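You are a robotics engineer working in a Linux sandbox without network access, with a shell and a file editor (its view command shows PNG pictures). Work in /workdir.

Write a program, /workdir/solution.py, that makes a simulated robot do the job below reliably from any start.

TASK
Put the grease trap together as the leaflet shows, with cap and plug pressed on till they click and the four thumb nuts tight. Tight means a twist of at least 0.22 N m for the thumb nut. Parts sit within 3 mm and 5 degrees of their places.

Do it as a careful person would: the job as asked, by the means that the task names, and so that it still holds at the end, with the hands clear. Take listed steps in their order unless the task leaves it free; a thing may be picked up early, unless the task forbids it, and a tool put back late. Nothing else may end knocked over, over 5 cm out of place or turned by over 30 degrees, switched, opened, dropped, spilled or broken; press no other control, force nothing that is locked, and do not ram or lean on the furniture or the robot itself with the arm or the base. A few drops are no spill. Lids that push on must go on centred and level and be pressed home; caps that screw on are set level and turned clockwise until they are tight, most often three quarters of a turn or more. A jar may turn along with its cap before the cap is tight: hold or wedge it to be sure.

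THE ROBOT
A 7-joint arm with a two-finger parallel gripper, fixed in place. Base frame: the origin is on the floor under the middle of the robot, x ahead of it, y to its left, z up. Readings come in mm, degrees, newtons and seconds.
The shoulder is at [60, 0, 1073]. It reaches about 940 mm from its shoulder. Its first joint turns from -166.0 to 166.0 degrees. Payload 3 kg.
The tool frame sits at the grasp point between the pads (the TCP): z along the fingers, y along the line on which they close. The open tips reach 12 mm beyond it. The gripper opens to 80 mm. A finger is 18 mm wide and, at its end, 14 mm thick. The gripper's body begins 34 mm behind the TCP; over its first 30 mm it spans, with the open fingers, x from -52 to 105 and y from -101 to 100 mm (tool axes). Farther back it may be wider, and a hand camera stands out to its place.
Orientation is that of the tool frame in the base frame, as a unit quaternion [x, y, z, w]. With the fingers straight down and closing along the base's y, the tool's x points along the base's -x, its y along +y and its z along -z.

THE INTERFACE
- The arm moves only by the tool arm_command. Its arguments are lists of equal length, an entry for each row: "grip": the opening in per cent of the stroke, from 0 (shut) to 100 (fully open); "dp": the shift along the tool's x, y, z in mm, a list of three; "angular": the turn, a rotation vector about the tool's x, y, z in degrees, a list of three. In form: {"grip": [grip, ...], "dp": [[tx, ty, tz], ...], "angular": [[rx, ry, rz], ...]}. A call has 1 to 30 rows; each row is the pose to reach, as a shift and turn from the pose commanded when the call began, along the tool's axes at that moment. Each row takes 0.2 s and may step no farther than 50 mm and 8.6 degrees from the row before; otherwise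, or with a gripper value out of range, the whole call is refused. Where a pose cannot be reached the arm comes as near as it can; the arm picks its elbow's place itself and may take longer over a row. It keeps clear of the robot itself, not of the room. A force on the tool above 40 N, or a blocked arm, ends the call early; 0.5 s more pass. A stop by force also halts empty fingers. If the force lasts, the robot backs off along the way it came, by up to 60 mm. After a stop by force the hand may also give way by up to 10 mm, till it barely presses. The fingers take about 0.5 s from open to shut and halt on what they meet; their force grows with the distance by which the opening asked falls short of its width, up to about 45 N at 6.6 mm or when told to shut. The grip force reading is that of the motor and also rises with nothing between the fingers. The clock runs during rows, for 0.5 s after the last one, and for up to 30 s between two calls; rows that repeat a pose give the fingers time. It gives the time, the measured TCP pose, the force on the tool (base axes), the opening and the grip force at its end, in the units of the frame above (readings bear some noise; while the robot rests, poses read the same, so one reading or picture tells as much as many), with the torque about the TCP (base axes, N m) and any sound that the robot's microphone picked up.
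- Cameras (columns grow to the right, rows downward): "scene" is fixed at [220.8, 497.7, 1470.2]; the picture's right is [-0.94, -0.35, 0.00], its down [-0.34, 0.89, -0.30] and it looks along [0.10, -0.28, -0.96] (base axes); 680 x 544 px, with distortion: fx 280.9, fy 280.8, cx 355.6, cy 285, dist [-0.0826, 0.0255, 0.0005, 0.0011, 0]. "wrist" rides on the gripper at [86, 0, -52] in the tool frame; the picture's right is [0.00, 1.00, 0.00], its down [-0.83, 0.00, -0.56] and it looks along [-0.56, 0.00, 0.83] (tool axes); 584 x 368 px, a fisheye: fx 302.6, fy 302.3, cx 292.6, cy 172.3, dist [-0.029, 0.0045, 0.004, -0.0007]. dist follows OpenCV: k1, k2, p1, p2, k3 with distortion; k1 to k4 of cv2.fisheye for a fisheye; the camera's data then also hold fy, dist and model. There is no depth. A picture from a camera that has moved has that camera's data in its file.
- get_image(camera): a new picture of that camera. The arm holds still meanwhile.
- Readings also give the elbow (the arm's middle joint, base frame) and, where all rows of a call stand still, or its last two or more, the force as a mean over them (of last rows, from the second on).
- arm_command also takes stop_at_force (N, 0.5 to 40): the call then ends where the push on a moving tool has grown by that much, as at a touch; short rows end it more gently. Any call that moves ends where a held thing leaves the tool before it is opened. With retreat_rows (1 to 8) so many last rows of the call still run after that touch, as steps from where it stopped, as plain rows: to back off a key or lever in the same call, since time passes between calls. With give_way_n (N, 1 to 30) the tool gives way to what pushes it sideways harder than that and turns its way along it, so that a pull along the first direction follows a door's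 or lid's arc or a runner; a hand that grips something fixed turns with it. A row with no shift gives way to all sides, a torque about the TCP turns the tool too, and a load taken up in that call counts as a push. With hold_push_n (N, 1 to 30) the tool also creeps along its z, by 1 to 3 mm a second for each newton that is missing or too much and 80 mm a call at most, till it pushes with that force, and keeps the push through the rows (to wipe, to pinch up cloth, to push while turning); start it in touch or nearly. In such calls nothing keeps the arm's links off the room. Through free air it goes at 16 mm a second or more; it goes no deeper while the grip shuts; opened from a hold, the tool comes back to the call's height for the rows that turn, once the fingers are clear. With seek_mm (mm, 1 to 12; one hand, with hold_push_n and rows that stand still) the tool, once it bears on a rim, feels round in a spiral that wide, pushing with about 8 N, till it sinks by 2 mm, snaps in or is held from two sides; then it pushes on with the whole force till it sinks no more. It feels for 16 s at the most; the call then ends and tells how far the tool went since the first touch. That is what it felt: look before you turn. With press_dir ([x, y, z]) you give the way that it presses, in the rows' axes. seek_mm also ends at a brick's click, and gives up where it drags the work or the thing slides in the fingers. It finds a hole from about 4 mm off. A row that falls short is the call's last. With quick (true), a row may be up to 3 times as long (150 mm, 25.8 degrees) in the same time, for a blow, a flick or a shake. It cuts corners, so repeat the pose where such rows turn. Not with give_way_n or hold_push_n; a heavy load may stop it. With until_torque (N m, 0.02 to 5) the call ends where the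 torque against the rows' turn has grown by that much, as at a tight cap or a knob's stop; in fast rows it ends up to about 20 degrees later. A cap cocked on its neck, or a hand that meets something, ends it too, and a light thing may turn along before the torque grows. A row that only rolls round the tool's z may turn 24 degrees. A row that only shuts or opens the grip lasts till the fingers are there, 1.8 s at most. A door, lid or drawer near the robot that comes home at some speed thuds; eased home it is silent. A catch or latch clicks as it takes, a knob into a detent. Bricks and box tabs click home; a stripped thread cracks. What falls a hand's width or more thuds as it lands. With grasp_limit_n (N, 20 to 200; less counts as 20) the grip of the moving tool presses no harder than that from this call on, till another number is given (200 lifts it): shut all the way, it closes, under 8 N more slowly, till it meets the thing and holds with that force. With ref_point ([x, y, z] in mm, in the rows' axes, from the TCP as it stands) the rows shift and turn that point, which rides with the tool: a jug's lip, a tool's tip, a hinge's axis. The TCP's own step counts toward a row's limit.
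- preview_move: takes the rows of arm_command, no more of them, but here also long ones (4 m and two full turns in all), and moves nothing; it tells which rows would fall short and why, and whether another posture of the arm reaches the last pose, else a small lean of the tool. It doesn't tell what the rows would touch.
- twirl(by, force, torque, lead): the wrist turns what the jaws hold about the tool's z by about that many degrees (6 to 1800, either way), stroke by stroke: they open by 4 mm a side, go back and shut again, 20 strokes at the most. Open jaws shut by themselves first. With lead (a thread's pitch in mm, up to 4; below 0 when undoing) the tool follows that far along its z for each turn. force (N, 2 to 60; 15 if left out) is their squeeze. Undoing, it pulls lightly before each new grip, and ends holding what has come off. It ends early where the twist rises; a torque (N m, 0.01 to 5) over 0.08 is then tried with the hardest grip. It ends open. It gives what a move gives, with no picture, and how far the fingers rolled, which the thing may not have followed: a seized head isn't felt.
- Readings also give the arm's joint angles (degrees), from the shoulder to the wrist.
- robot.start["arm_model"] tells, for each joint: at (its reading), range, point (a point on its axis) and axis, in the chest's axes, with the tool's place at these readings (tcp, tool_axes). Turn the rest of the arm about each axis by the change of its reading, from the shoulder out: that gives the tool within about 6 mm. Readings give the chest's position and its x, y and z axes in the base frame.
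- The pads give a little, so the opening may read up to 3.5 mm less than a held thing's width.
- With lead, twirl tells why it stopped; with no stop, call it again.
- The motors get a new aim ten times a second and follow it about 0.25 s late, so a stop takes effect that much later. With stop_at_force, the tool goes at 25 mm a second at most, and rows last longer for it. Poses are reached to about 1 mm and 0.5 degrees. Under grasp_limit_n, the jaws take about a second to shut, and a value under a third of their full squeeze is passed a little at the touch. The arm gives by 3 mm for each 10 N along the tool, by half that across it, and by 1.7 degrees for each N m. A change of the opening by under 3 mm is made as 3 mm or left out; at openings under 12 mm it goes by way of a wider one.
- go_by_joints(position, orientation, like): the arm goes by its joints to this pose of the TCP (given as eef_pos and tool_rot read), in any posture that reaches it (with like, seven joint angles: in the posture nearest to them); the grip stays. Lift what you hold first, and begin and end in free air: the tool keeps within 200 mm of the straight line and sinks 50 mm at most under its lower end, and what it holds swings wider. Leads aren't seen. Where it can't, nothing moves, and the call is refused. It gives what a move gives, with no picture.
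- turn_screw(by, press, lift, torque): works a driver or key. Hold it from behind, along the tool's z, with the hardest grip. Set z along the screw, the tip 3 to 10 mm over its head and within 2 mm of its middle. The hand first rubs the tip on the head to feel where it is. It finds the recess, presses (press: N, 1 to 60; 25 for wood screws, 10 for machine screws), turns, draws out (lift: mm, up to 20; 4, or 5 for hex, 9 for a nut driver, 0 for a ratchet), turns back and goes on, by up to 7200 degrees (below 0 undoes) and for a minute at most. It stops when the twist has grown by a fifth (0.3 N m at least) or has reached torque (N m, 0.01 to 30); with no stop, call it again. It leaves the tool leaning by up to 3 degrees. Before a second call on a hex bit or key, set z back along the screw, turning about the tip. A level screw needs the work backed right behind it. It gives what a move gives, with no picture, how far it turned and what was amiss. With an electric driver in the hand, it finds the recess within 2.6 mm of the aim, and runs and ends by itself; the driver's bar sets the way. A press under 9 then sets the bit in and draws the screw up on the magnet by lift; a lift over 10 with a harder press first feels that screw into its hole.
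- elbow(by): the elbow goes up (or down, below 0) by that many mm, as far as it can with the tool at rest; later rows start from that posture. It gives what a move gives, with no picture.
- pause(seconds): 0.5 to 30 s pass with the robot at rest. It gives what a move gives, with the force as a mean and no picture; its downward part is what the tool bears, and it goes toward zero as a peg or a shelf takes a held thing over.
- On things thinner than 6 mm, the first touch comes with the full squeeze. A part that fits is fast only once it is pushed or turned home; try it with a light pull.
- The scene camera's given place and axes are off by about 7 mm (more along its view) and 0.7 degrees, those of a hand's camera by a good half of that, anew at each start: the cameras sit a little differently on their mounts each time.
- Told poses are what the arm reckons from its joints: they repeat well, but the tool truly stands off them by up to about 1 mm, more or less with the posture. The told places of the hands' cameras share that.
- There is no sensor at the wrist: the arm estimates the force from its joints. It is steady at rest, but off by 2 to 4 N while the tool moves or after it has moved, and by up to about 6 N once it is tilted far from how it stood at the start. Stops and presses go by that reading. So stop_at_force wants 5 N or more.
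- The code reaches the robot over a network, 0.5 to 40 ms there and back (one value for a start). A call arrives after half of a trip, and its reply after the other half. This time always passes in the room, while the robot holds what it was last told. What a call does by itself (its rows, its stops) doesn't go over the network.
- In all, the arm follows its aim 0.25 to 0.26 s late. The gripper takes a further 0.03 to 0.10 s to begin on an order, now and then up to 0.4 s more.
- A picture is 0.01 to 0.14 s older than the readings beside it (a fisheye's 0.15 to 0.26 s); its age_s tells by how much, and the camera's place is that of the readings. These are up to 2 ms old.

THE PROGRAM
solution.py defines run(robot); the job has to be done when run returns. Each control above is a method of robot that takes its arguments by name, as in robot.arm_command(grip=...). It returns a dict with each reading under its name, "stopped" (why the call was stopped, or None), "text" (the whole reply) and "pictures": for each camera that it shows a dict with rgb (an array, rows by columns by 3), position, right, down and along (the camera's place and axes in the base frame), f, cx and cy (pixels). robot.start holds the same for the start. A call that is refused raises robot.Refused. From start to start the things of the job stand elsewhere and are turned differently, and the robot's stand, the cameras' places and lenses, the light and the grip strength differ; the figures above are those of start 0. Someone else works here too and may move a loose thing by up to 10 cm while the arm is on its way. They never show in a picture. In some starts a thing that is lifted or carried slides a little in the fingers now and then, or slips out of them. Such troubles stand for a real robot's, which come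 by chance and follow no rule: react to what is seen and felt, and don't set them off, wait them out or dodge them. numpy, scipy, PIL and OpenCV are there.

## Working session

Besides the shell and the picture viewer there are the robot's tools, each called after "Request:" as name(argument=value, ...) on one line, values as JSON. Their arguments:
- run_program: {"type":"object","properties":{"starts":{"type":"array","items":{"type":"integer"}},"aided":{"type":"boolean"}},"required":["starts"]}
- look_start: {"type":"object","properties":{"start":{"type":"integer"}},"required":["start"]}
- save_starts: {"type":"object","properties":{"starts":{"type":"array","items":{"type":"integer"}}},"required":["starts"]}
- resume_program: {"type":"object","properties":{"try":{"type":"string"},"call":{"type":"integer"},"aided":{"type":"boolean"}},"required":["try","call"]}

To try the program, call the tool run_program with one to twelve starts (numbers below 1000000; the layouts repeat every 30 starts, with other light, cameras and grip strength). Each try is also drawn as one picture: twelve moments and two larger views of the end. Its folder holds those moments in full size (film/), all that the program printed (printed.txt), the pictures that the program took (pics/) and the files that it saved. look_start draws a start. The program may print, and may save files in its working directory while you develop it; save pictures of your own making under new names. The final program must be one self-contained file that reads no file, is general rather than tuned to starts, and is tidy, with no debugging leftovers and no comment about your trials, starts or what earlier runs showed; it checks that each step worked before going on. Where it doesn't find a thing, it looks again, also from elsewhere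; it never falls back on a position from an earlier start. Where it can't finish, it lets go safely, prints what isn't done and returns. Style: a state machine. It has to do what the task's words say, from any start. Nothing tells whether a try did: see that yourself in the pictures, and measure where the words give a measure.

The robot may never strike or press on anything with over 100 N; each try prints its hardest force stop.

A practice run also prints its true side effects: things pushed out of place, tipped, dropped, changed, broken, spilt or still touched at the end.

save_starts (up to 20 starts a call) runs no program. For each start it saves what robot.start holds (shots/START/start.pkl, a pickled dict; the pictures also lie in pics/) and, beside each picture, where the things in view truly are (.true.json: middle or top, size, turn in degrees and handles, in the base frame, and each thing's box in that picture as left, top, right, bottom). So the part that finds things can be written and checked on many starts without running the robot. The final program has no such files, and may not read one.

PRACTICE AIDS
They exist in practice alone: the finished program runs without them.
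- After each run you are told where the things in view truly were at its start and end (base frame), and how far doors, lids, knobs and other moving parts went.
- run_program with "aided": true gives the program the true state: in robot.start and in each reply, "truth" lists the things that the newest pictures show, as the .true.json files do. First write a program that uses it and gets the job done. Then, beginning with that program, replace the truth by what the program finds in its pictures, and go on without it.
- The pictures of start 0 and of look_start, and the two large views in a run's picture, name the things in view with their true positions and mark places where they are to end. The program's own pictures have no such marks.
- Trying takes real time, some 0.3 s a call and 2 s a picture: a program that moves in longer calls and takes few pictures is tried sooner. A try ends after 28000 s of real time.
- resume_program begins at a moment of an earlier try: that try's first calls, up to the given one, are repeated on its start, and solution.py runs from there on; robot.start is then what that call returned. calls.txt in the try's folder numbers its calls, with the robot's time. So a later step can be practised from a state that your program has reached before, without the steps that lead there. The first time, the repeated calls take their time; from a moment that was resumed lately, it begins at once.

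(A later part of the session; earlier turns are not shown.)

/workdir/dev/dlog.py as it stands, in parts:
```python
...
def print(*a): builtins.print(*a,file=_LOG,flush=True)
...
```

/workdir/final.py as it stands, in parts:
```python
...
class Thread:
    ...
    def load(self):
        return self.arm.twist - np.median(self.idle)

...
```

Request:
run_program(starts=[264,265,266,267,268,269,270,271,272,273,274,275])

```text
start 264: the program ran to its end; ended at 1520 s after 730 calls; force stops 1, the hardest at 40 N; side effects: none; picture: runs/063_start264/film.png
truly, at the start (base frame, mm): grease trap middle [460.0, 460.0, 828.0], turned -45.0 degrees; screen plate middle [748.0, 285.0, 817.0], turned -47.0 degrees; weir plate middle [693.0, 233.0, 817.0], turned -47.0 degrees; scum plate middle [720.0, 259.0, 817.0], turned -47.0 degrees; strainer basket middle [576.0, 188.0, 779.0], turned 44.0 degrees; dip pipe middle [609.0, 321.0, 799.0], turned -136.0 degrees; trap lid middle [196.0, 630.0, 756.0], turned -127.0 degrees; nylon washer middle [523.0, 81.0, 744.0], turned 58.0 degrees; nylon washer middle [313.0, 255.0, 744.0], turned 80.0 degrees; nylon washer middle [612.0, 44.0, 744.0], turned -4.0 degrees; nylon washer middle [720.0, 119.0, 744.0], turned 86.0 degrees; pipe cap middle [673.0, 486.0, 753.0], turned -32.0 degrees; sampling plug middle [450.0, 238.0, 752.0], turned 148.0 degrees; thumb nut middle [251.0, 431.0, 753.0], turned 127.0 degrees; thumb nut middle [207.0, 366.0, 753.0], turned -21.0 degrees; thumb nut middle [323.0, 340.0, 753.0], turned -161.0 degrees
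truly, at the end (base frame, mm): grease trap middle [460.0, 459.0, 828.0], turned -45.0 degrees; trap lid middle [460.0, 459.0, 908.0], turned -45.0 degrees; nylon washer middle [473.0, 585.0, 901.0], turned 108.0 degrees; nylon washer middle [447.0, 334.0, 901.0], turned 85.0 degrees; nylon washer middle [586.0, 472.0, 901.0], turned 36.0 degrees; nylon washer middle [334.0, 446.0, 901.0], turned 139.0 degrees; sampling plug middle [398.0, 521.0, 903.0], turned 178.0 degrees; thumb nut middle [334.0, 446.0, 919.0], turned -73.0 degrees; thumb nut middle [473.0, 585.0, 919.0], turned 123.0 degrees; thumb nut middle [447.0, 333.0, 919.0], turned -22.0 degrees; thumb nut middle [586.0, 472.0, 919.0], turned -56.0 degrees
The grease trap is together.

start 265: the program ran to its end; ended at 1619 s after 803 calls; force stops 0; side effects: none; picture: runs/063_start265/film.png
truly, at the start (base frame, mm): grease trap middle [626.0, 454.0, 828.0], turned -130.0 degrees; screen plate middle [845.0, 299.0, 817.0], turned -22.0 degrees; weir plate middle [816.0, 229.0, 817.0], turned -22.0 degrees; scum plate middle [830.0, 264.0, 817.0], turned -22.0 degrees; strainer basket middle [676.0, 177.0, 779.0], turned 55.0 degrees; dip pipe middle [767.0, 83.0, 799.0], turned 124.0 degrees; trap lid middle [232.0, 639.0, 756.0], turned 121.0 degrees; nylon washer middle [530.0, 143.0, 744.0], turned -148.0 degrees; nylon washer middle [496.0, 195.0, 744.0], turned -15.0 degrees; nylon washer middle [594.0, 138.0, 744.0], turned 145.0 degrees; nylon washer middle [495.0, 262.0, 744.0], turned 131.0 degrees; pipe cap middle [617.0, 86.0, 753.0], turned 129.0 degrees; sampling plug middle [729.0, -22.0, 752.0], turned 98.0 degrees; thumb nut middle [366.0, 464.0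, 753.0], turned -32.0 degrees; thumb nut middle [383.0, 351.0, 753.0], turned 165.0 degrees; thumb nut middle [400.0, 264.0, 753.0], turned -80.0 degrees
truly, at the end (base frame, mm): grease trap middle [627.0, 451.0, 828.0], turned -130.0 degrees; trap lid middle [628.0, 451.0, 908.0], turned -130.0 degrees; nylon washer middle [650.0, 328.0, 901.0], turned -124.0 degrees; nylon washer middle [753.0, 449.0, 901.0], turned -13.0 degrees; nylon washer middle [501.0, 453.0, 901.0], turned -178.0 degrees; nylon washer middle [605.0, 575.0, 901.0], turned 112.0 degrees; sampling plug middle [685.0, 519.0, 903.0], turned 135.0 degrees; thumb nut middle [754.0, 449.0, 919.0], turned -139.0 degrees; thumb nut middle [501.0, 454.0, 919.0], turned -40.0 degrees; thumb nut middle [604.0, 576.0, 919.0], turned 79.0 degrees; thumb nut middle [650.0, 327.0, 919.0], turned -154.0 degrees; plate stand middle [830.0, 264.0, 758.0], turned -22.0 degrees
The grease trap is together.

start 266: the program ran to its end; ended at 1581 s after 748 calls; force stops 0; side effects: none; picture: runs/063_start266/film.png
truly, at the start (base frame, mm): grease trap middle [372.0, 541.0, 828.0], turned -47.0 degrees; screen plate middle [631.0, 403.0, 817.0], turned -35.0 degrees; weir plate middle [587.0, 341.0, 817.0], turned -35.0 degrees; scum plate middle [609.0, 372.0, 817.0], turned -35.0 degrees; strainer basket middle [516.0, 265.0, 779.0], turned 44.0 degrees; dip pipe middle [549.0, 116.0, 799.0], turned -99.0 degrees; trap lid middle [60.0, 689.0, 756.0], turned 47.0 degrees; nylon washer middle [683.0, 194.0, 744.0], turned -150.0 degrees; nylon washer middle [317.0, 382.0, 744.0], turned 173.0 degrees; nylon washer middle [171.0, 404.0, 744.0], turned 28.0 degrees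; nylon washer middle [635.0, 593.0, 744.0], turned -107.0 degrees; pipe cap middle [476.0, 153.0, 753.0], turned -117.0 degrees; sampling plug middle [411.0, 230.0, 752.0], turned 142.0 degrees; thumb nut middle [108.0, 484.0, 753.0], turned -7.0 degrees; thumb nut middle [232.0, 423.0, 753.0], turned 109.0 degrees; thumb nut middle [195.0, 503.0, 753.0], turned -53.0 degrees
truly, at the end (base frame, mm): grease trap middle [372.0, 541.0, 828.0], turned -47.0 degrees; trap lid middle [372.0, 541.0, 908.0], turned -47.0 degrees; nylon washer middle [354.0, 416.0, 901.0], turned -111.0 degrees; nylon washer middle [498.0, 549.0, 901.0], turned -165.0 degrees; nylon washer middle [390.0, 666.0, 901.0], turned 32.0 degrees; nylon washer middle [246.0, 534.0, 901.0], turned -130.0 degrees; sampling plug middle [312.0, 606.0, 903.0], turned 176.0 degrees; thumb nut middle [389.0, 666.0, 919.0], turned 111.0 degrees; thumb nut middle [354.0, 416.0, 919.0], turned -102.0 degrees; thumb nut middle [246.0, 533.0, 919.0], turned 118.0 degrees; thumb nut middle [498.0, 549.0, 919.0], turned 55.0 degrees
The grease trap is together.

start 267: the program ran to its end; ended at 1571 s after 797 calls; force stops 0; side effects: none; picture: runs/063_start267/film.png
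truly, at the start (base frame, mm): grease trap middle [389.0, 601.0, 828.0], turned -45.0 degrees; screen plate middle [709.0, 488.0, 817.0], turned -69.0 degrees; weir plate middle [638.0, 461.0, 817.0], turned -69.0 degrees; scum plate middle [674.0, 475.0, 817.0], turned -69.0 degrees; strainer basket middle [512.0, 325.0, 779.0], turned 57.0 degrees; dip pipe middle [671.0, 269.0, 799.0], turned 149.0 degrees; trap lid middle [61.0, 834.0, 756.0], turned 137.0 degrees; nylon washer middle [267.0, 444.0, 744.0], turned -156.0 degrees; nylon washer middle [298.0, 490.0, 744.0], turned 64.0 degrees; nylon washer middle [157.0, 503.0, 744.0], turned -78.0 degrees; nylon washer middle [393.0, 376.0, 744.0], turned 134.0 degrees; pipe cap middle [485.0, 214.0, 753.0], turned 169.0 degrees; sampling plug middle [394.0, 267.0, 752.0], turned 3.0 degrees; thumb nut middle [110.0, 619.0, 753.0], turned -9.0 degrees; thumb nut middle [204.0, 541.0, 753.0], turned -38.0 degrees; thumb nut middle [233.0, 489.0, 753.0], turned 135.0 degrees
truly, at the end (base frame, mm): grease trap middle [389.0, 601.0, 828.0], turned -45.0 degrees; trap lid middle [390.0, 601.0, 908.0], turned -45.0 degrees; nylon washer middle [515.0, 613.0, 901.0], turned -161.0 degrees; nylon washer middle [264.0, 588.0, 901.0], turned 108.0 degrees; nylon washer middle [377.0, 475.0, 901.0], turned -91.0 degrees; sampling plug middle [328.0, 664.0, 903.0], turned 46.0 degrees; thumb nut middle [376.0, 475.0, 919.0], turned 92.0 degrees; thumb nut middle [263.0, 588.0, 919.0], turned 147.0 degrees; thumb nut middle [402.0, 727.0, 919.0], turned 168.0 degrees; thumb nut middle [515.0, 613.0, 919.0], turned 53.0 degrees
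The grease trap is together.

start 268: the program ran to its end; ended at 1611 s after 787 calls; force stops 0; side effects: none; picture: runs/063_start268/film.png
truly, at the start (base frame, mm): grease trap middle [360.0, 624.0, 828.0], turned -44.0 degrees; screen plate middle [714.0, 528.0, 817.0], turned -38.0 degrees; weir plate middle [667.0, 468.0, 817.0], turned -38.0 degrees; scum plate middle [690.0, 498.0, 817.0], turned -38.0 degrees; strainer basket middle [501.0, 383.0, 779.0], turned 54.0 degrees; dip pipe middle [367.0, 368.0, 799.0], turned -101.0 degrees; trap lid middle [55.0, 843.0, 756.0], turned 2.0 degrees; nylon washer middle [511.0, 184.0, 744.0], turned 160.0 degrees; nylon washer middle [448.0, 301.0, 744.0], turned 178.0 degrees; nylon washer middle [284.0, 472.0, 744.0], turned 102.0 degrees; nylon washer middle [463.0, 233.0, 744.0], turned -134.0 degrees; pipe cap middle [560.0, 239.0, 753.0], turned 131.0 degrees; sampling plug middle [245.0, 401.0, 752.0], turned -30.0 degrees; thumb nut middle [96.0, 563.0, 753.0], turned 18.0 degrees; thumb nut middle [210.0, 529.0, 753.0], turned -162.0 degrees; thumb nut middle [172.0, 581.0, 753.0], turned -29.0 degrees
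truly, at the end (base frame, mm): grease trap middle [359.0, 624.0, 828.0], turned -44.0 degrees; trap lid middle [359.0, 624.0, 908.0], turned -44.0 degrees; nylon washer middle [484.0, 638.0, 901.0], turned -161.0 degrees; nylon washer middle [234.0, 610.0, 901.0], turned 178.0 degrees; nylon washer middle [348.0, 498.0, 901.0], turned -90.0 degrees; sampling plug middle [296.0, 686.0, 903.0], turned -25.0 degrees; thumb nut middle [370.0, 750.0, 919.0], turned 34.0 degrees; thumb nut middle [348.0, 498.0, 919.0], turned -21.0 degrees; thumb nut middle [485.0, 638.0, 919.0], turned 112.0 degrees; thumb nut middle [233.0, 609.0, 919.0], turned 41.0 degrees
The grease trap is together.

start 269: the program ran to its end; ended at 559 s after 249 calls; force stops 0; side effects: none; picture: runs/063_start269/film.png
truly, at the start (base frame, mm): grease trap middle [707.0, 102.0, 828.0], turned -90.0 degrees; screen plate middle [809.0, -163.0, 817.0], turned -91.0 degrees; weir plate middle [733.0, -163.0, 817.0], turned -91.0 degrees; scum plate middle [771.0, -163.0, 817.0], turned -91.0 degrees; strainer basket middle [607.0, -204.0, 779.0], turned -17.0 degrees; dip pipe middle [662.0, -348.0, 799.0], turned 14.0 degrees; trap lid middle [635.0, 490.0, 756.0], turned -11.0 degrees; nylon washer middle [614.0, 318.0, 744.0], turned 17.0 degrees; nylon washer middle [487.0, -9.0, 744.0], turned -96.0 degrees; nylon washer middle [529.0, 44.0, 744.0], turned 153.0 degrees; nylon washer middle [487.0, 106.0, 744.0], turned 178.0 degrees; pipe cap middle [489.0, -251.0, 753.0], turned -84.0 degrees; sampling plug middle [505.0, -175.0, 752.0], turned 87.0 degrees; thumb nut middle [491.0, 310.0, 753.0], turned -28.0 degrees; thumb nut middle [530.0, 211.0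, 753.0], turned -152.0 degrees; thumb nut middle [552.0, 117.0, 753.0], turned -69.0 degrees
truly, at the end (base frame, mm): grease trap middle [707.0, 102.0, 828.0], turned -90.0 degrees; screen plate middle [708.0, 148.0, 818.0], turned 0.0 degrees; weir plate middle [707.0, 96.0, 818.0], turned 0.0 degrees; scum plate middle [707.0, 44.0, 818.0], turned 0.0 degrees; strainer basket middle [596.0, -296.0, 776.0], turned 176.0 degrees; dip pipe middle [661.0, -471.0, 766.0], turned -11.0 degrees; trap lid middle [635.0, 490.0, 756.0], turned -11.0 degrees; nylon washer middle [614.0, 318.0, 744.0], turned 17.0 degrees; nylon washer middle [487.0, -9.0, 744.0], turned -96.0 degrees; nylon washer middle [529.0, 44.0, 744.0], turned 153.0 degrees; nylon washer middle [487.0, 106.0, 744.0], turned 178.0 degrees; pipe cap middle [489.0, -251.0, 753.0], turned -84.0 degrees; sampling plug middle [505.0, -175.0, 752.0], turned 87.0 degrees; thumb nut middle [491.0, 310.0, 753.0], turned -28.0 degrees; thumb nut middle [530.0, 211.0, 753.0], turned -152.0 degrees; thumb nut middle [552.0, 117.0, 753.0], turned -69.0 degrees
Not finished: 18 attempts to follow a faint sighting have failed. Still to do: fit the basket, fit the dip pipe, fit the cap, fit the lid, fit the plug, fit the washer, fit the washer, fit the washer, fit the washer, fit the thumb nut, fit the thumb nut, fit the thumb nut, fit the thumb nut.

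start 270: the program ran to its end; ended at 1640 s after 802 calls; force stops 0; side effects: none; picture: runs/063_start270/film.png
truly, at the start (base frame, mm): grease trap middle [511.0, 556.0, 828.0], turned -133.0 degrees; screen plate middle [717.0, 416.0, 817.0], turned -22.0 degrees; weir plate middle [689.0, 345.0, 817.0], turned -22.0 degrees; scum plate middle [703.0, 381.0, 817.0], turned -22.0 degrees; strainer basket middle [568.0, 256.0, 779.0], turned -161.0 degrees; dip pipe middle [394.0, 214.0, 799.0], turned -39.0 degrees; trap lid middle [154.0, 715.0, 756.0], turned -143.0 degrees; nylon washer middle [272.0, 575.0, 744.0], turned 125.0 degrees; nylon washer middle [354.0, 346.0, 744.0], turned 147.0 degrees; nylon washer middle [183.0, 435.0, 744.0], turned 64.0 degrees; nylon washer middle [513.0, 96.0, 744.0], turned -177.0 degrees; pipe cap middle [445.0, 327.0, 753.0], turned 159.0 degrees; sampling plug middle [701.0, 203.0, 752.0], turned 93.0 degrees; thumb nut middle [112.0, 477.0, 753.0], turned 78.0 degrees; thumb nut middle [261.0, 456.0, 753.0], turned 142.0 degrees; thumb nut middle [338.0, 432.0, 753.0], turned -30.0 degrees
truly, at the end (base frame, mm): grease trap middle [507.0, 558.0, 828.0], turned -133.0 degrees; trap lid middle [506.0, 559.0, 908.0], turned -133.0 degrees; nylon washer middle [633.0, 550.0, 901.0], turned 165.0 degrees; nylon washer middle [524.0, 433.0, 901.0], turned 145.0 degrees; nylon washer middle [490.0, 683.0, 901.0], turned 58.0 degrees; nylon washer middle [381.0, 566.0, 901.0], turned -124.0 degrees; sampling plug middle [566.0, 623.0, 903.0], turned 127.0 degrees; thumb nut middle [490.0, 683.0, 919.0], turned 89.0 degrees; thumb nut middle [633.0, 550.0, 919.0], turned -92.0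 degrees; thumb nut middle [381.0, 566.0, 919.0], turned 173.0 degrees; thumb nut middle [524.0, 433.0, 919.0], turned 83.0 degrees; grease trap leaflet middle [365.0, 906.0, 873.0], turned -43.0 degrees
The grease trap is together.

start 271: the program ran to its end; ended at 1644 s after 822 calls; force stops 0; side effects: none; picture: runs/063_start271/film.png
truly, at the start (base frame, mm): grease trap middle [354.0, 636.0, 828.0], turned -45.0 degrees; screen plate middle [718.0, 501.0, 817.0], turned -73.0 degrees; weir plate middle [645.0, 479.0, 817.0], turned -73.0 degrees; scum plate middle [681.0, 490.0, 817.0], turned -73.0 degrees; strainer basket middle [501.0, 409.0, 779.0], turned 32.0 degrees; dip pipe middle [566.0, 279.0, 799.0], turned 105.0 degrees; trap lid middle [80.0, 815.0, 756.0], turned -133.0 degrees; nylon washer middle [269.0, 430.0, 744.0], turned -48.0 degrees; nylon washer middle [260.0, 499.0, 744.0], turned 144.0 degrees; nylon washer middle [472.0, 195.0, 744.0], turned 153.0 degrees; nylon washer middle [515.0, 751.0, 744.0], turned -41.0 degrees; pipe cap middle [422.0, 332.0, 753.0], turned 152.0 degrees; sampling plug middle [331.0, 340.0, 752.0], turned 136.0 degrees; thumb nut middle [91.0, 597.0, 753.0], turned -105.0 degrees; thumb nut middle [194.0, 575.0, 753.0], turned 105.0 degrees; thumb nut middle [157.0, 522.0, 753.0], turned 157.0 degrees
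truly, at the end (base frame, mm): grease trap middle [353.0, 636.0, 828.0], turned -45.0 degrees; trap lid middle [353.0, 637.0, 908.0], turned -45.0 degrees; nylon washer middle [340.0, 511.0, 901.0], turned -36.0 degrees; nylon washer middle [366.0, 762.0, 901.0], turned 135.0 degrees; nylon washer middle [479.0, 649.0, 901.0], turned -163.0 degrees; nylon washer middle [228.0, 624.0, 901.0], turned -71.0 degrees; sampling plug middle [291.0, 699.0, 903.0], turned 156.0 degrees; thumb nut middle [366.0, 762.0, 919.0], turned -107.0 degrees; thumb nut middle [479.0, 648.0, 919.0], turned -133.0 degrees; thumb nut middle [340.0, 510.0, 919.0], turned -70.0 degrees; thumb nut middle [227.0, 623.0, 919.0], turned 35.0 degrees
The grease trap is together.

start 272: the program ran to its end; ended at 1611 s after 825 calls; force stops 0; side effects: none; picture: runs/063_start272/film.png
truly, at the start (base frame, mm): grease trap middle [424.0, 636.0, 828.0], turned -45.0 degrees; screen plate middle [721.0, 481.0, 817.0], turned -68.0 degrees; weir plate middle [651.0, 452.0, 817.0], turned -68.0 degrees; scum plate middle [686.0, 467.0, 817.0], turned -68.0 degrees; strainer basket middle [570.0, 350.0, 779.0], turned 53.0 degrees; dip pipe middle [383.0, 376.0, 799.0], turned -51.0 degrees; trap lid middle [184.0, 848.0, 756.0], turned -137.0 degrees; nylon washer middle [237.0, 528.0, 744.0], turned 179.0 degrees; nylon washer middle [298.0, 555.0, 744.0], turned 51.0 degrees; nylon washer middle [156.0, 630.0, 744.0], turned -117.0 degrees; nylon washer middle [389.0, 462.0, 744.0], turned 145.0 degrees; pipe cap middle [450.0, 311.0, 753.0], turned 109.0 degrees; sampling plug middle [643.0, 217.0, 752.0], turned 142.0 degrees; thumb nut middle [217.0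, 593.0, 753.0], turned -46.0 degrees; thumb nut middle [64.0, 664.0, 753.0], turned 107.0 degrees; thumb nut middle [307.0, 466.0, 753.0], turned -31.0 degrees
truly, at the end (base frame, mm): grease trap middle [425.0, 638.0, 828.0], turned -46.0 degrees; trap lid middle [425.0, 638.0, 908.0], turned -46.0 degrees; nylon washer middle [411.0, 512.0, 901.0], turned 179.0 degrees; nylon washer middle [551.0, 648.0, 901.0], turned 70.0 degrees; nylon washer middle [440.0, 764.0, 901.0], turned 15.0 degrees; nylon washer middle [299.0, 628.0, 901.0], turned 180.0 degrees; sampling plug middle [364.0, 701.0, 903.0], turned -165.0 degrees; thumb nut middle [410.0, 512.0, 919.0], turned 116.0 degrees; thumb nut middle [440.0, 763.0, 919.0], turned 84.0 degrees; thumb nut middle [551.0, 648.0, 919.0], turned -2.0 degrees; thumb nut middle [299.0, 627.0, 919.0], turned 104.0 degrees
The grease trap is together.

start 273: the program ran to its end; ended at 1531 s after 736 calls; force stops 0; side effects: none; picture: runs/063_start273/film.png
truly, at the start (base frame, mm): grease trap middle [546.0, 510.0, 828.0], turned -136.0 degrees; screen plate middle [752.0, 322.0, 817.0], turned -48.0 degrees; weir plate middle [696.0, 271.0, 817.0], turned -48.0 degrees; scum plate middle [724.0, 296.0, 817.0], turned -48.0 degrees; strainer basket middle [594.0, 249.0, 779.0], turned 48.0 degrees; dip pipe middle [636.0, 36.0, 799.0], turned -96.0 degrees; trap lid middle [197.0, 735.0, 756.0], turned -126.0 degrees; nylon washer middle [385.0, 377.0, 744.0], turned 48.0 degrees; nylon washer middle [648.0, 117.0, 744.0], turned 162.0 degrees; nylon washer middle [504.0, 164.0, 744.0], turned 105.0 degrees; nylon washer middle [572.0, 152.0, 744.0], turned 42.0 degrees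; pipe cap middle [390.0, 295.0, 753.0], turned 132.0 degrees; sampling plug middle [472.0, 225.0, 752.0], turned -7.0 degrees; thumb nut middle [113.0, 538.0, 753.0], turned -149.0 degrees; thumb nut middle [278.0, 566.0, 753.0], turned -108.0 degrees; thumb nut middle [241.0, 501.0, 753.0], turned 104.0 degrees
truly, at the end (base frame, mm): grease trap middle [545.0, 510.0, 828.0], turned -137.0 degrees; trap lid middle [546.0, 510.0, 908.0], turned -137.0 degrees; nylon washer middle [421.0, 526.0, 901.0], turned 87.0 degrees; nylon washer middle [670.0, 494.0, 901.0], turned -164.0 degrees; nylon washer middle [537.0, 636.0, 901.0], turned 142.0 degrees; nylon washer middle [554.0, 385.0, 901.0], turned 70.0 degrees; sampling plug middle [610.0, 571.0, 903.0], turned 10.0 degrees; thumb nut middle [420.0, 527.0, 919.0], turned -32.0 degrees; thumb nut middle [555.0, 384.0, 919.0], turned 19.0 degrees; thumb nut middle [536.0, 636.0, 919.0], turned -123.0 degrees; thumb nut middle [671.0, 494.0, 919.0], turned -91.0 degrees
The grease trap is together.

start 274: the program ran to its end; ended at 1658 s after 820 calls; force stops 1, the hardest at 40 N; side effects: none; picture: runs/063_start274/film.png
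truly, at the start (base frame, mm): grease trap middle [352.0, 644.0, 828.0], turned -45.0 degrees; screen plate middle [681.0, 507.0, 817.0], turned -16.0 degrees; weir plate middle [660.0, 434.0, 817.0], turned -16.0 degrees; scum plate middle [670.0, 470.0, 817.0], turned -16.0 degrees; strainer basket middle [495.0, 370.0, 779.0], turned 148.0 degrees; dip pipe middle [637.0, 275.0, 799.0], turned -125.0 degrees; trap lid middle [19.0, 797.0, 756.0], turned -37.0 degrees; nylon washer middle [201.0, 531.0, 744.0], turned -136.0 degrees; nylon washer middle [310.0, 387.0, 744.0], turned -51.0 degrees; nylon washer middle [138.0, 625.0, 744.0], turned -75.0 degrees; nylon washer middle [279.0, 510.0, 744.0], turned 114.0 degrees; pipe cap middle [527.0, 225.0, 753.0], turned -178.0 degrees; sampling plug middle [333.0, 318.0, 752.0], turned -174.0 degrees; thumb nut middle [209.0, 848.0, 753.0], turned -121.0 degrees; thumb nut middle [126.0, 552.0, 753.0], turned 109.0 degrees; thumb nut middle [312.0, 458.0, 753.0], turned -60.0 degrees
truly, at the end (base frame, mm): grease trap middle [353.0, 643.0, 828.0], turned -45.0 degrees; trap lid middle [353.0, 642.0, 908.0], turned -46.0 degrees; nylon washer middle [340.0, 518.0, 901.0], turned -126.0 degrees; nylon washer middle [367.0, 768.0, 901.0], turned -54.0 degrees; nylon washer middle [479.0, 654.0, 901.0], turned -36.0 degrees; nylon washer middle [228.0, 631.0, 901.0], turned 142.0 degrees; sampling plug middle [292.0, 705.0, 903.0], turned -151.0 degrees; thumb nut middle [227.0, 631.0, 919.0], turned -96.0 degrees; thumb nut middle [367.0, 769.0, 919.0], turned 116.0 degrees; thumb nut middle [479.0, 655.0, 919.0], turned 62.0 degrees; thumb nut middle [340.0, 517.0, 919.0], turned -104.0 degrees
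The grease trap is together.

start 275: the program ran to its end; ended at 1649 s after 756 calls; force stops 1, the hardest at 40 N; side effects: none; picture: runs/063_start275/film.png
truly, at the start (base frame, mm): grease trap middle [504.0, 494.0, 828.0], turned -46.0 degrees; screen plate middle [827.0, 379.0, 817.0], turned -27.0 degrees; weir plate middle [793.0, 311.0, 817.0], turned -27.0 degrees; scum plate middle [810.0, 345.0, 817.0], turned -27.0 degrees; strainer basket middle [672.0, 220.0, 779.0], turned 97.0 degrees; dip pipe middle [589.0, 123.0, 799.0], turned -57.0 degrees; trap lid middle [182.0, 725.0, 756.0], turned -172.0 degrees; nylon washer middle [311.0, 381.0, 744.0], turned -46.0 degrees; nylon washer middle [402.0, 248.0, 744.0], turned -99.0 degrees; nylon washer middle [517.0, 154.0, 744.0], turned 47.0 degrees; nylon washer middle [254.0, 391.0, 744.0], turned -145.0 degrees; pipe cap middle [724.0, 98.0, 753.0], turned -54.0 degrees; sampling plug middle [494.0, 231.0, 752.0], turned 90.0 degrees; thumb nut middle [274.0, 496.0, 753.0], turned 95.0 degrees; thumb nut middle [291.0, 430.0, 753.0], turned 135.0 degrees; thumb nut middle [362.0, 404.0, 753.0], turned -155.0 degrees
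truly, at the end (base frame, mm): grease trap middle [502.0, 495.0, 828.0], turned -46.0 degrees; trap lid middle [501.0, 495.0, 908.0], turned -46.0 degrees; nylon washer middle [376.0, 486.0, 901.0], turned -36.0 degrees; nylon washer middle [486.0, 370.0, 901.0], turned -91.0 degrees; nylon washer middle [518.0, 621.0, 901.0], turned 89.0 degrees; nylon washer middle [627.0, 505.0, 901.0], turned -163.0 degrees; sampling plug middle [440.0, 559.0, 903.0], turned 133.0 degrees; thumb nut middle [518.0, 621.0, 919.0], turned -50.0 degrees; thumb nut middle [628.0, 505.0, 919.0], turned 10.0 degrees; thumb nut middle [376.0, 486.0, 919.0], turned 21.0 degrees; thumb nut middle [486.0, 370.0, 919.0], turned -79.0 degrees
The grease trap is together.
```

```bash
cd /workdir; md5sum solution.py final.py; ls runs/063_start269 runs/063_start269/film | head -30; ls runs/063_start269/pics | wc -l; sed -n 1,3p runs/063_start269/calls.txt | cut -c1-200; grep -n -i "thud\|left the tool\|slid\|slip" runs/063_start*/calls.txt | cut -c1-220 | head -20
```

```text
54e09f10f9e5ade3c466b13054ed385d  solution.py
54e09f10f9e5ade3c466b13054ed385d  final.py
runs/063_start269:
calls.txt
film
film.png
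pics
printed.txt
solution.py

runs/063_start269/film:
00_0s.png
01_25s.png
02_51s.png
03_89s.png
04_117s.png
05_149s.png
06_185s.png
07_235s.png
08_296s.png
09_380s.png
10_451s.png
11_559s.png
172
1 4.3 s arm_command
2 4.3 s get_image
3 6.6 s arm_command
```

View /workdir/runs/063_start269/film.png

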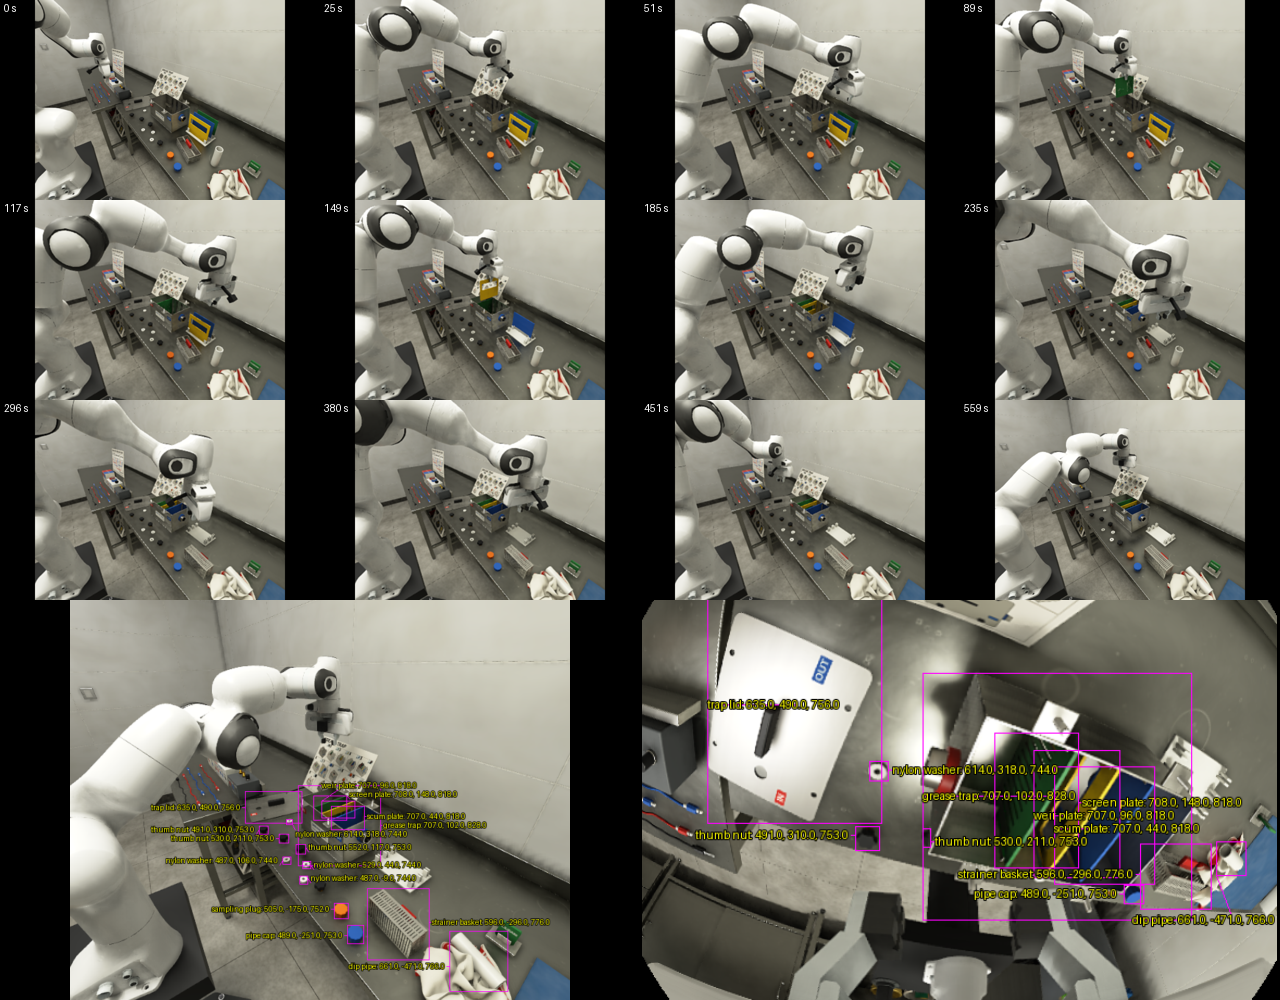

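```bash
cd /workdir && awk '$2>=228 && $2<=285' runs/063_start269/calls.txt | tr '\n' ';' | cut -c1-1500; echo; ls runs/063_start269/pics | grep png | tr '\n' ' ' | cut -c1-1400; cat dev/show.py
```

```text
94 228.6 s arm_command;95 228.6 s get_image;96 231.4 s arm_command;97 231.4 s get_image;98 235.4 s arm_command;99 235.4 s get_image;100 238.6 s arm_command;101 245.7 s arm_command;102 245.7 s get_image;103 249.7 s arm_command;104 250.6 s arm_command;105 253.9 s arm_command;106 256.6 s arm_command;107 258.7 s arm_command;108 259.4 s arm_command;109 260.4 s arm_command;110 262.5 s arm_command;111 262.5 s get_image;112 265.0 s arm_command;113 265.0 s get_image;114 267.6 s arm_command;115 267.6 s get_image;116 270.2 s arm_command;117 270.2 s get_image;118 272.7 s arm_command;119 272.7 s get_image;120 275.6 s arm_command;121 275.6 s get_image;122 279.0 s arm_command;123 279.0 s get_image;124 282.7 s arm_command;125 282.7 s get_image;

000_scene.png 000_wrist.png 002_wrist.png 005_wrist.png 007_wrist.png 013_wrist.png 015_wrist.png 018_wrist.png 020_wrist.png 023_wrist.png 027_wrist.png 029_wrist.png 032_wrist.png 035_wrist.png 037_wrist.png 045_wrist.png 053_wrist.png 065_wrist.png 067_wrist.png 070_wrist.png 075_wrist.png 082_wrist.png 093_wrist.png 096_wrist.png 098_wrist.png 102_wrist.png 110_wrist.png 120_wrist.png 122_wrist.png 125_wrist.png 128_wrist.png 138_wrist.png 141_wrist.png 143_wrist.png 145_wrist.png 147_wrist.png 149_wrist.png 152_wrist.png 154_wrist.png 156_wrist.png 158_wrist.png 160_wrist.png 163_wrist.png 165_wrist.png 167_wrist.png 169_wrist.png 172_wrist.png 174_wrist.png 176_wrist.png 178_wrist.png 185_wrist.png 187_wrist.png 193_wrist.png 195_wrist.png 197_wrist.png 199_wrist.png 201_wrist.png 203_wrist.png 206_wrist.png 208_wrist.png 213_wrist.png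 215_wrist.png 218_wrist.png 220_wrist.png 226_wrist.png 229_wrist.png 235_wrist.png 237_wrist.png 243_wrist.png 245_wrist.png 247_wrist.png 249_wrist.png 251_wrist.png 253_wrist.png 259_wrist.png 261_wrist.png 263_wrist.png 265_wrist.png 268_wrist.png 270_wrist.png 272_wrist.png 274_wrist.png 276_wrist.png 282_wrist.png 284_wrist.png 287_wrist.png 
import sys,pickle,cv2,numpy as np
# show.py out scale cols files...
out,sc,cols=sys.argv[1],float(sys.argv[2]),int(sys.argv[3]); ims=[]
for f in sys.argv[4:]:
    rot=f.endswith('@'); f=f.rstrip('@')
    crop=None
    if ':' in f: f,c=f.split(':'); crop=list(map(int,c.split(',')))
    if f.endswith('pkl'):
        im=pickle.load(open(f,'rb'))['pic']['rgb']; im=(im if im.ndim==3 else cv2.imdecode(im,1))[:,:,::-1].copy()
    else: im=cv2.imread(f)
    if crop: im=im[crop[1]:crop[3],crop[0]:crop[2]]
    if rot: im=im[::-1,::-1]
    im=cv2.resize(im,None,fx=sc,fy=sc,interpolation=cv2.INTER_CUBIC if sc>1 else cv2.INTER_AREA); cv2.putText(im,f.split('/')[-1][:-4],(4,16),0,.55,(0,255,255),1); ims.append(im)
H=max(i.shape[0] for i in ims);W=max(i.shape[1] for i in ims)
ims=[cv2.copyMakeBorder(i,0,H-i.shape[0],0,W-i.shape[1],0) for i in ims]
while len(ims)%cols: ims.append(np.zeros_like(ims[0]))
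cv2.imwrite(out,np.vstack([np.hstack(ims[k:k+cols]) for k in range(0,len(ims),cols)]))
```

```bash
cd /workdir && P=runs/063_start269/pics; for n in 122 125 128 138 141 143; do python3 -c "
import json;d=json.load(open('$P/${n}_wrist.json'));print($n,[round(x) for x in d['position']])"; done; python3 dev/show.py tmp/a.png 0.75 3 $P/122_wrist.png $P/125_wrist.png $P/128_wrist.png $P/138_wrist.png $P/141_wrist.png $P/143_wrist.png
```

```text
122 [461, -150, 1091]
125 [551, -351, 1091]
128 [582, -283, 924]
138 [536, 4, 1131]
141 [518, 73, 1091]
143 [392, 70, 1091]
```

View /workdir/tmp/a.png

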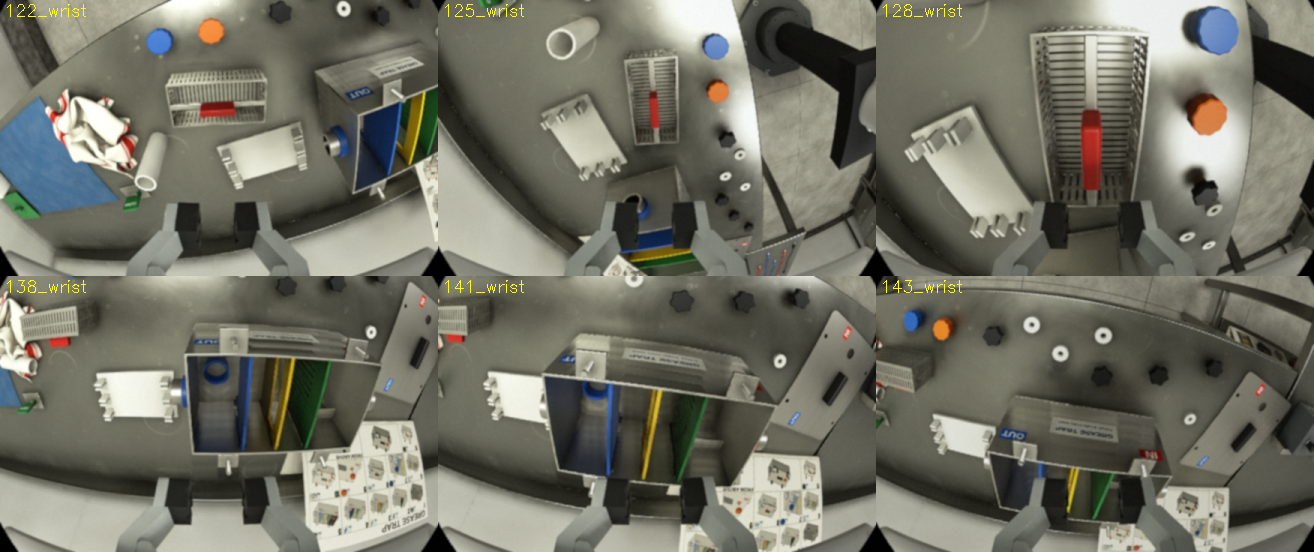

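```bash
cd /workdir && cat > dev/inside.py <<'E'
import sys,glob,json,cv2,numpy as np
# inside.py out run:x,y ... : the last wrist picture over the open trap in each run
ims=[]
for arg in sys.argv[2:]:
    run,xy=arg.split(':'); c=np.array(list(map(float,xy.split(','))))
    best=None
    for f in sorted(glob.glob(f'runs/{run}/pics/*_wrist.png'),key=lambda f:int(f.split('/')[-1].split('_')[0])):
        p=np.array(json.load(open(f[:-3]+'json'))['position'])
        if np.hypot(*(p[:2]-c))>230 or not 1055<p[2]<1068: continue
        im=cv2.imread(f); h=cv2.cvtColor(im,cv2.COLOR_BGR2HSV)[:300,60:520]
        green=((h[...,0]>50)&(h[...,0]<88)&(h[...,1]>110)&(h[...,2]>25)).sum(); yellow=((h[...,0]>18)&(h[...,0]<30)&(h[...,1]>140)&(h[...,2]>60)).sum()
        if green>700 and yellow>500: best=im
    im=cv2.resize(best,None,fx=.72,fy=.72,interpolation=cv2.INTER_AREA); cv2.putText(im,run[-3:],(4,16),0,.6,(0,255,255),2); ims.append(im)
while len(ims)%3: ims.append(0*ims[0])
cv2.imwrite(sys.argv[1],np.vstack([np.hstack(ims[k:k+3]) for k in range(0,len(ims),3)]))
E
python3 dev/inside.py tmp/a.png 063_start264:460,459 063_start265:627,451 063_start266:372,541 063_start267:389,601 063_start268:359,624 063_start270:507,558 063_start271:353,636 063_start272:425,638 063_start273:545,510 063_start274:353,643 063_start275:502,495
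python3 - <<'E'
import glob,json,cv2,numpy as np
ims=[]
for run,c in (('267',(402,727)),('268',(370,750))):
    fs=sorted(glob.glob(f'/workdir/runs/063_start{run}/pics/*_wrist.png'),key=lambda f:int(f.split('/')[-1].split('_')[0]))[-24:]
    row=[]
    for f in fs:
        d=json.load(open(f[:-3]+'json')); p=np.array(d['position'])
        if abs(p[2]-1032)>4: continue
        q=np.array([d['right'],d['down'],d['along']])@(np.array([*c,908.])-p); th=np.arctan2(np.hypot(*q[:2]),q[2])
        if th>0.35: continue
        u,v=(q[:2]/np.hypot(*q[:2])*th*d['f']+[d['cx'],d['cy']]).astype(int)
        im=cv2.resize(cv2.imread(f)[v-45:v+45,u-45:u+45],None,fx=3.5,fy=3.5,interpolation=cv2.INTER_CUBIC); cv2.putText(im,run,(4,16),0,.6,(0,255,255),2); row.append(im)
    print(run,len(row)); ims+=row[-2:]
cv2.imwrite('/workdir/tmp/b.png',np.hstack(ims))
E
```

```text
267 3
268 2
```

View /workdir/tmp/a.png

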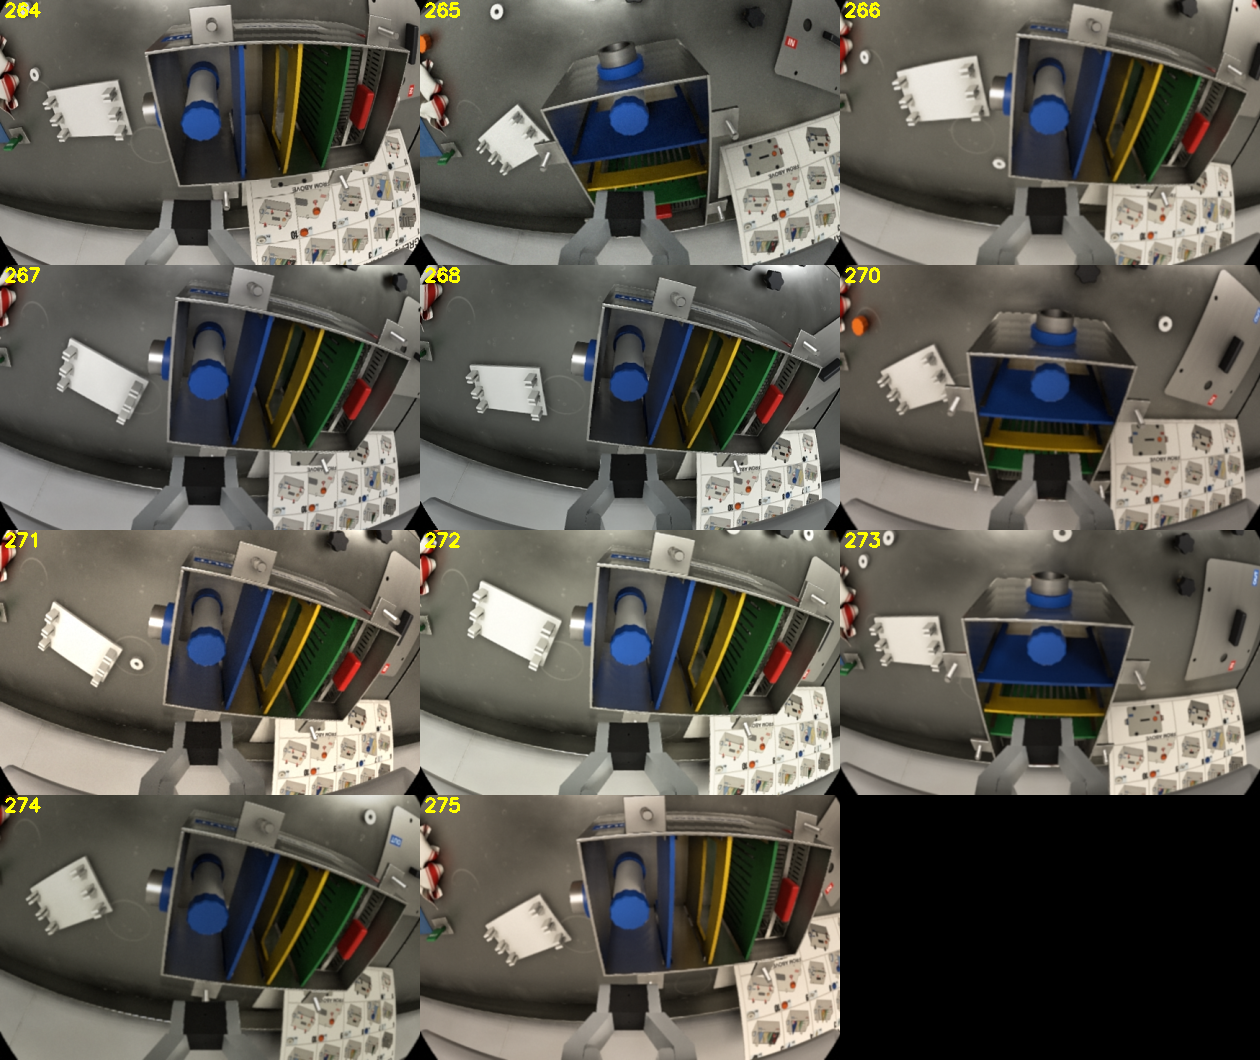

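View /workdir/tmp/b.png

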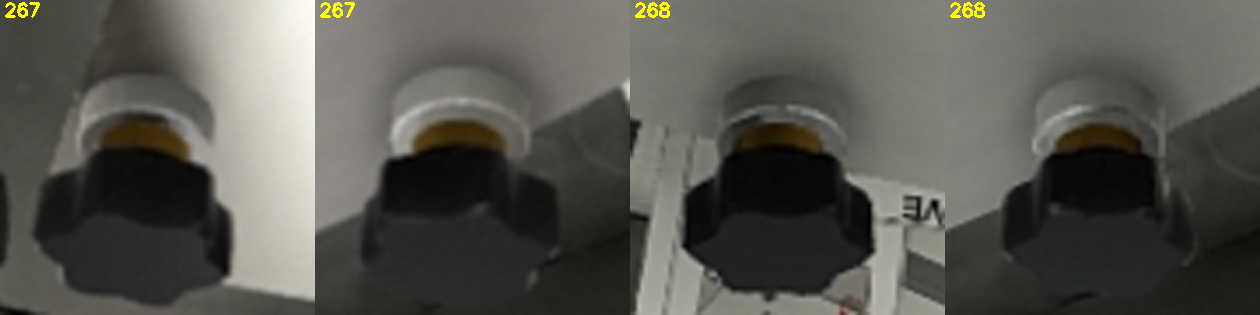

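```bash
cd /workdir && python3 - <<'E'
import glob,json,cv2,numpy as np
key=lambda f:int(f.split('/')[-1].split('_')[0])
for d in sorted(glob.glob('runs/063_*')):
    fs=sorted(glob.glob(d+'/pics/*_wrist.json'),key=key)
    z=[(key(f),json.load(open(f))['position'][2]) for f in fs]
    print(d[-3:],len(fs),'pictures; looks from the after-a-slip height:',[k for k,h in z if k>45 and abs(h-1132)<4])
ims=[]
for run,c in (('270',(507+93*.682,558+93*.731)),('273',(545+93*.725,510+93*.688))):
    fs=sorted(glob.glob(f'runs/063_start{run}/pics/*_wrist.png'),key=key); got=[]
    for f in fs:
        d=json.load(open(f[:-3]+'json')); p=np.array(d['position'])
        if 110<key(f)<190 and abs(p[2]-1062)<6 and np.hypot(*(p[:2]-c))<150: got.append(f)
    print(run,got); ims+=got[:1]
import subprocess; subprocess.run(['python3','dev/show.py','tmp/a.png','1','2',*ims])
E
cmp solution.py runs/063_start275/solution.py && echo same-as-tried; grep -n -i "open(\|pickle\|truth\|_TEST\|trial\|print(" solution.py; python3 -m py_compile solution.py && echo compiles
```

```text
264 109 pictures; looks from the after-a-slip height: []
265 116 pictures; looks from the after-a-slip height: [122]
266 116 pictures; looks from the after-a-slip height: []
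267 116 pictures; looks from the after-a-slip height: []
268 119 pictures; looks from the after-a-slip height: []
269 85 pictures; looks from the after-a-slip height: [138]
270 117 pictures; looks from the after-a-slip height: []
271 131 pictures; looks from the after-a-slip height: []
272 113 pictures; looks from the after-a-slip height: []
273 112 pictures; looks from the after-a-slip height: []
274 122 pictures; looks from the after-a-slip height: []
275 119 pictures; looks from the after-a-slip height: [113, 430]
270 ['runs/063_start270/pics/172_wrist.png']
273 ['runs/063_start273/pics/161_wrist.png']
same-as-tried
2139:        print("The grease trap is together.")
2152:        print(f"Not finished: {trouble}. Still to do: {', '.join(left) or 'everything'}.")
compiles
```

View /workdir/tmp/a.png

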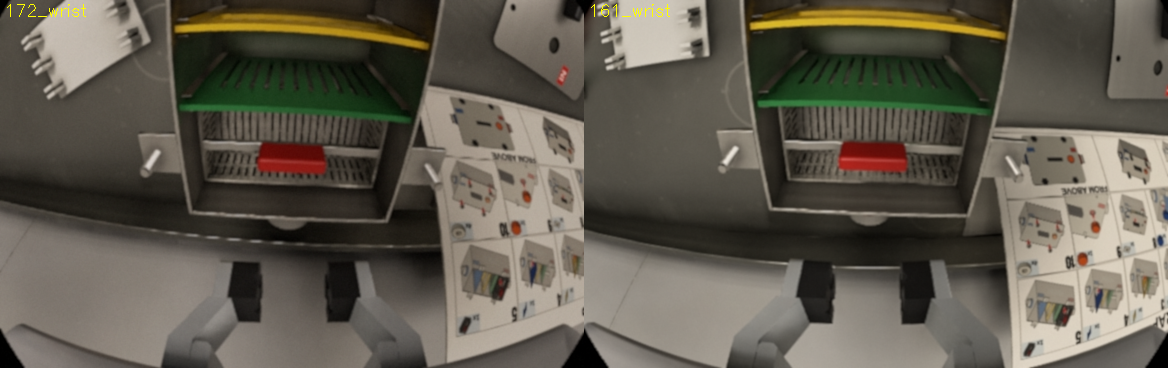

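```bash
cd /workdir && python3 - <<'E'
import glob,json,subprocess
key=lambda f:int(f.split('/')[-1].split('_')[0]); out=[]
for run,k in (('265',122),('275',113),('275',430)):
    fs=sorted(glob.glob(f'runs/063_start{run}/pics/*_wrist.png'),key=key); i=[key(f) for f in fs].index(k); out+=fs[i-1:i+2]
    print(run,[(key(f),[round(x) for x in json.load(open(f[:-3]+'json'))['position']]) for f in fs[i-1:i+2]])
subprocess.run(['python3','dev/show.py','tmp/a.png','0.72','3',*out])
E
```

```text
265 [(114, [904, 234, 991]), (122, [531, 459, 1129]), (133, [482, 452, 1061])]
275 [(106, [862, 317, 997]), (113, [502, 411, 1134]), (124, [433, 485, 1061])]
275 [(419, [265, 347, 864]), (430, [247, 327, 1131]), (432, [212, 351, 1091])]
```

View /workdir/tmp/a.png

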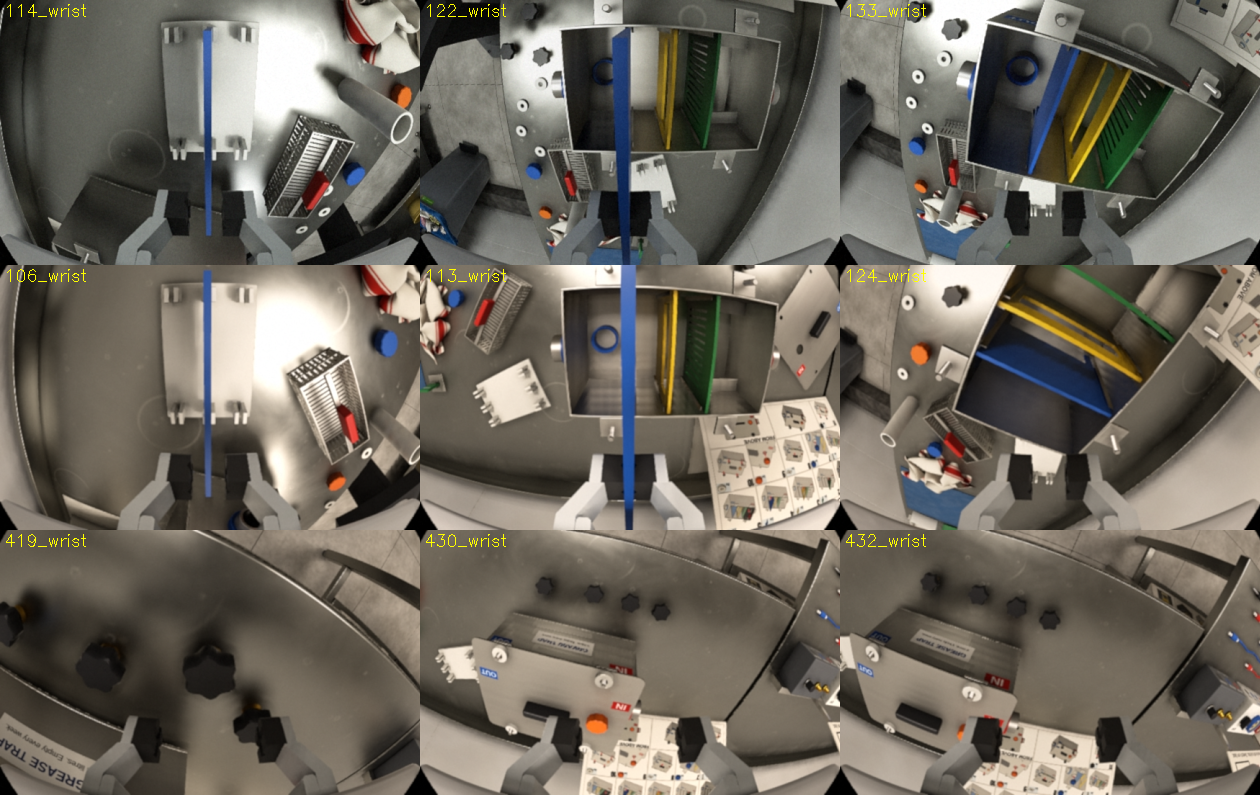

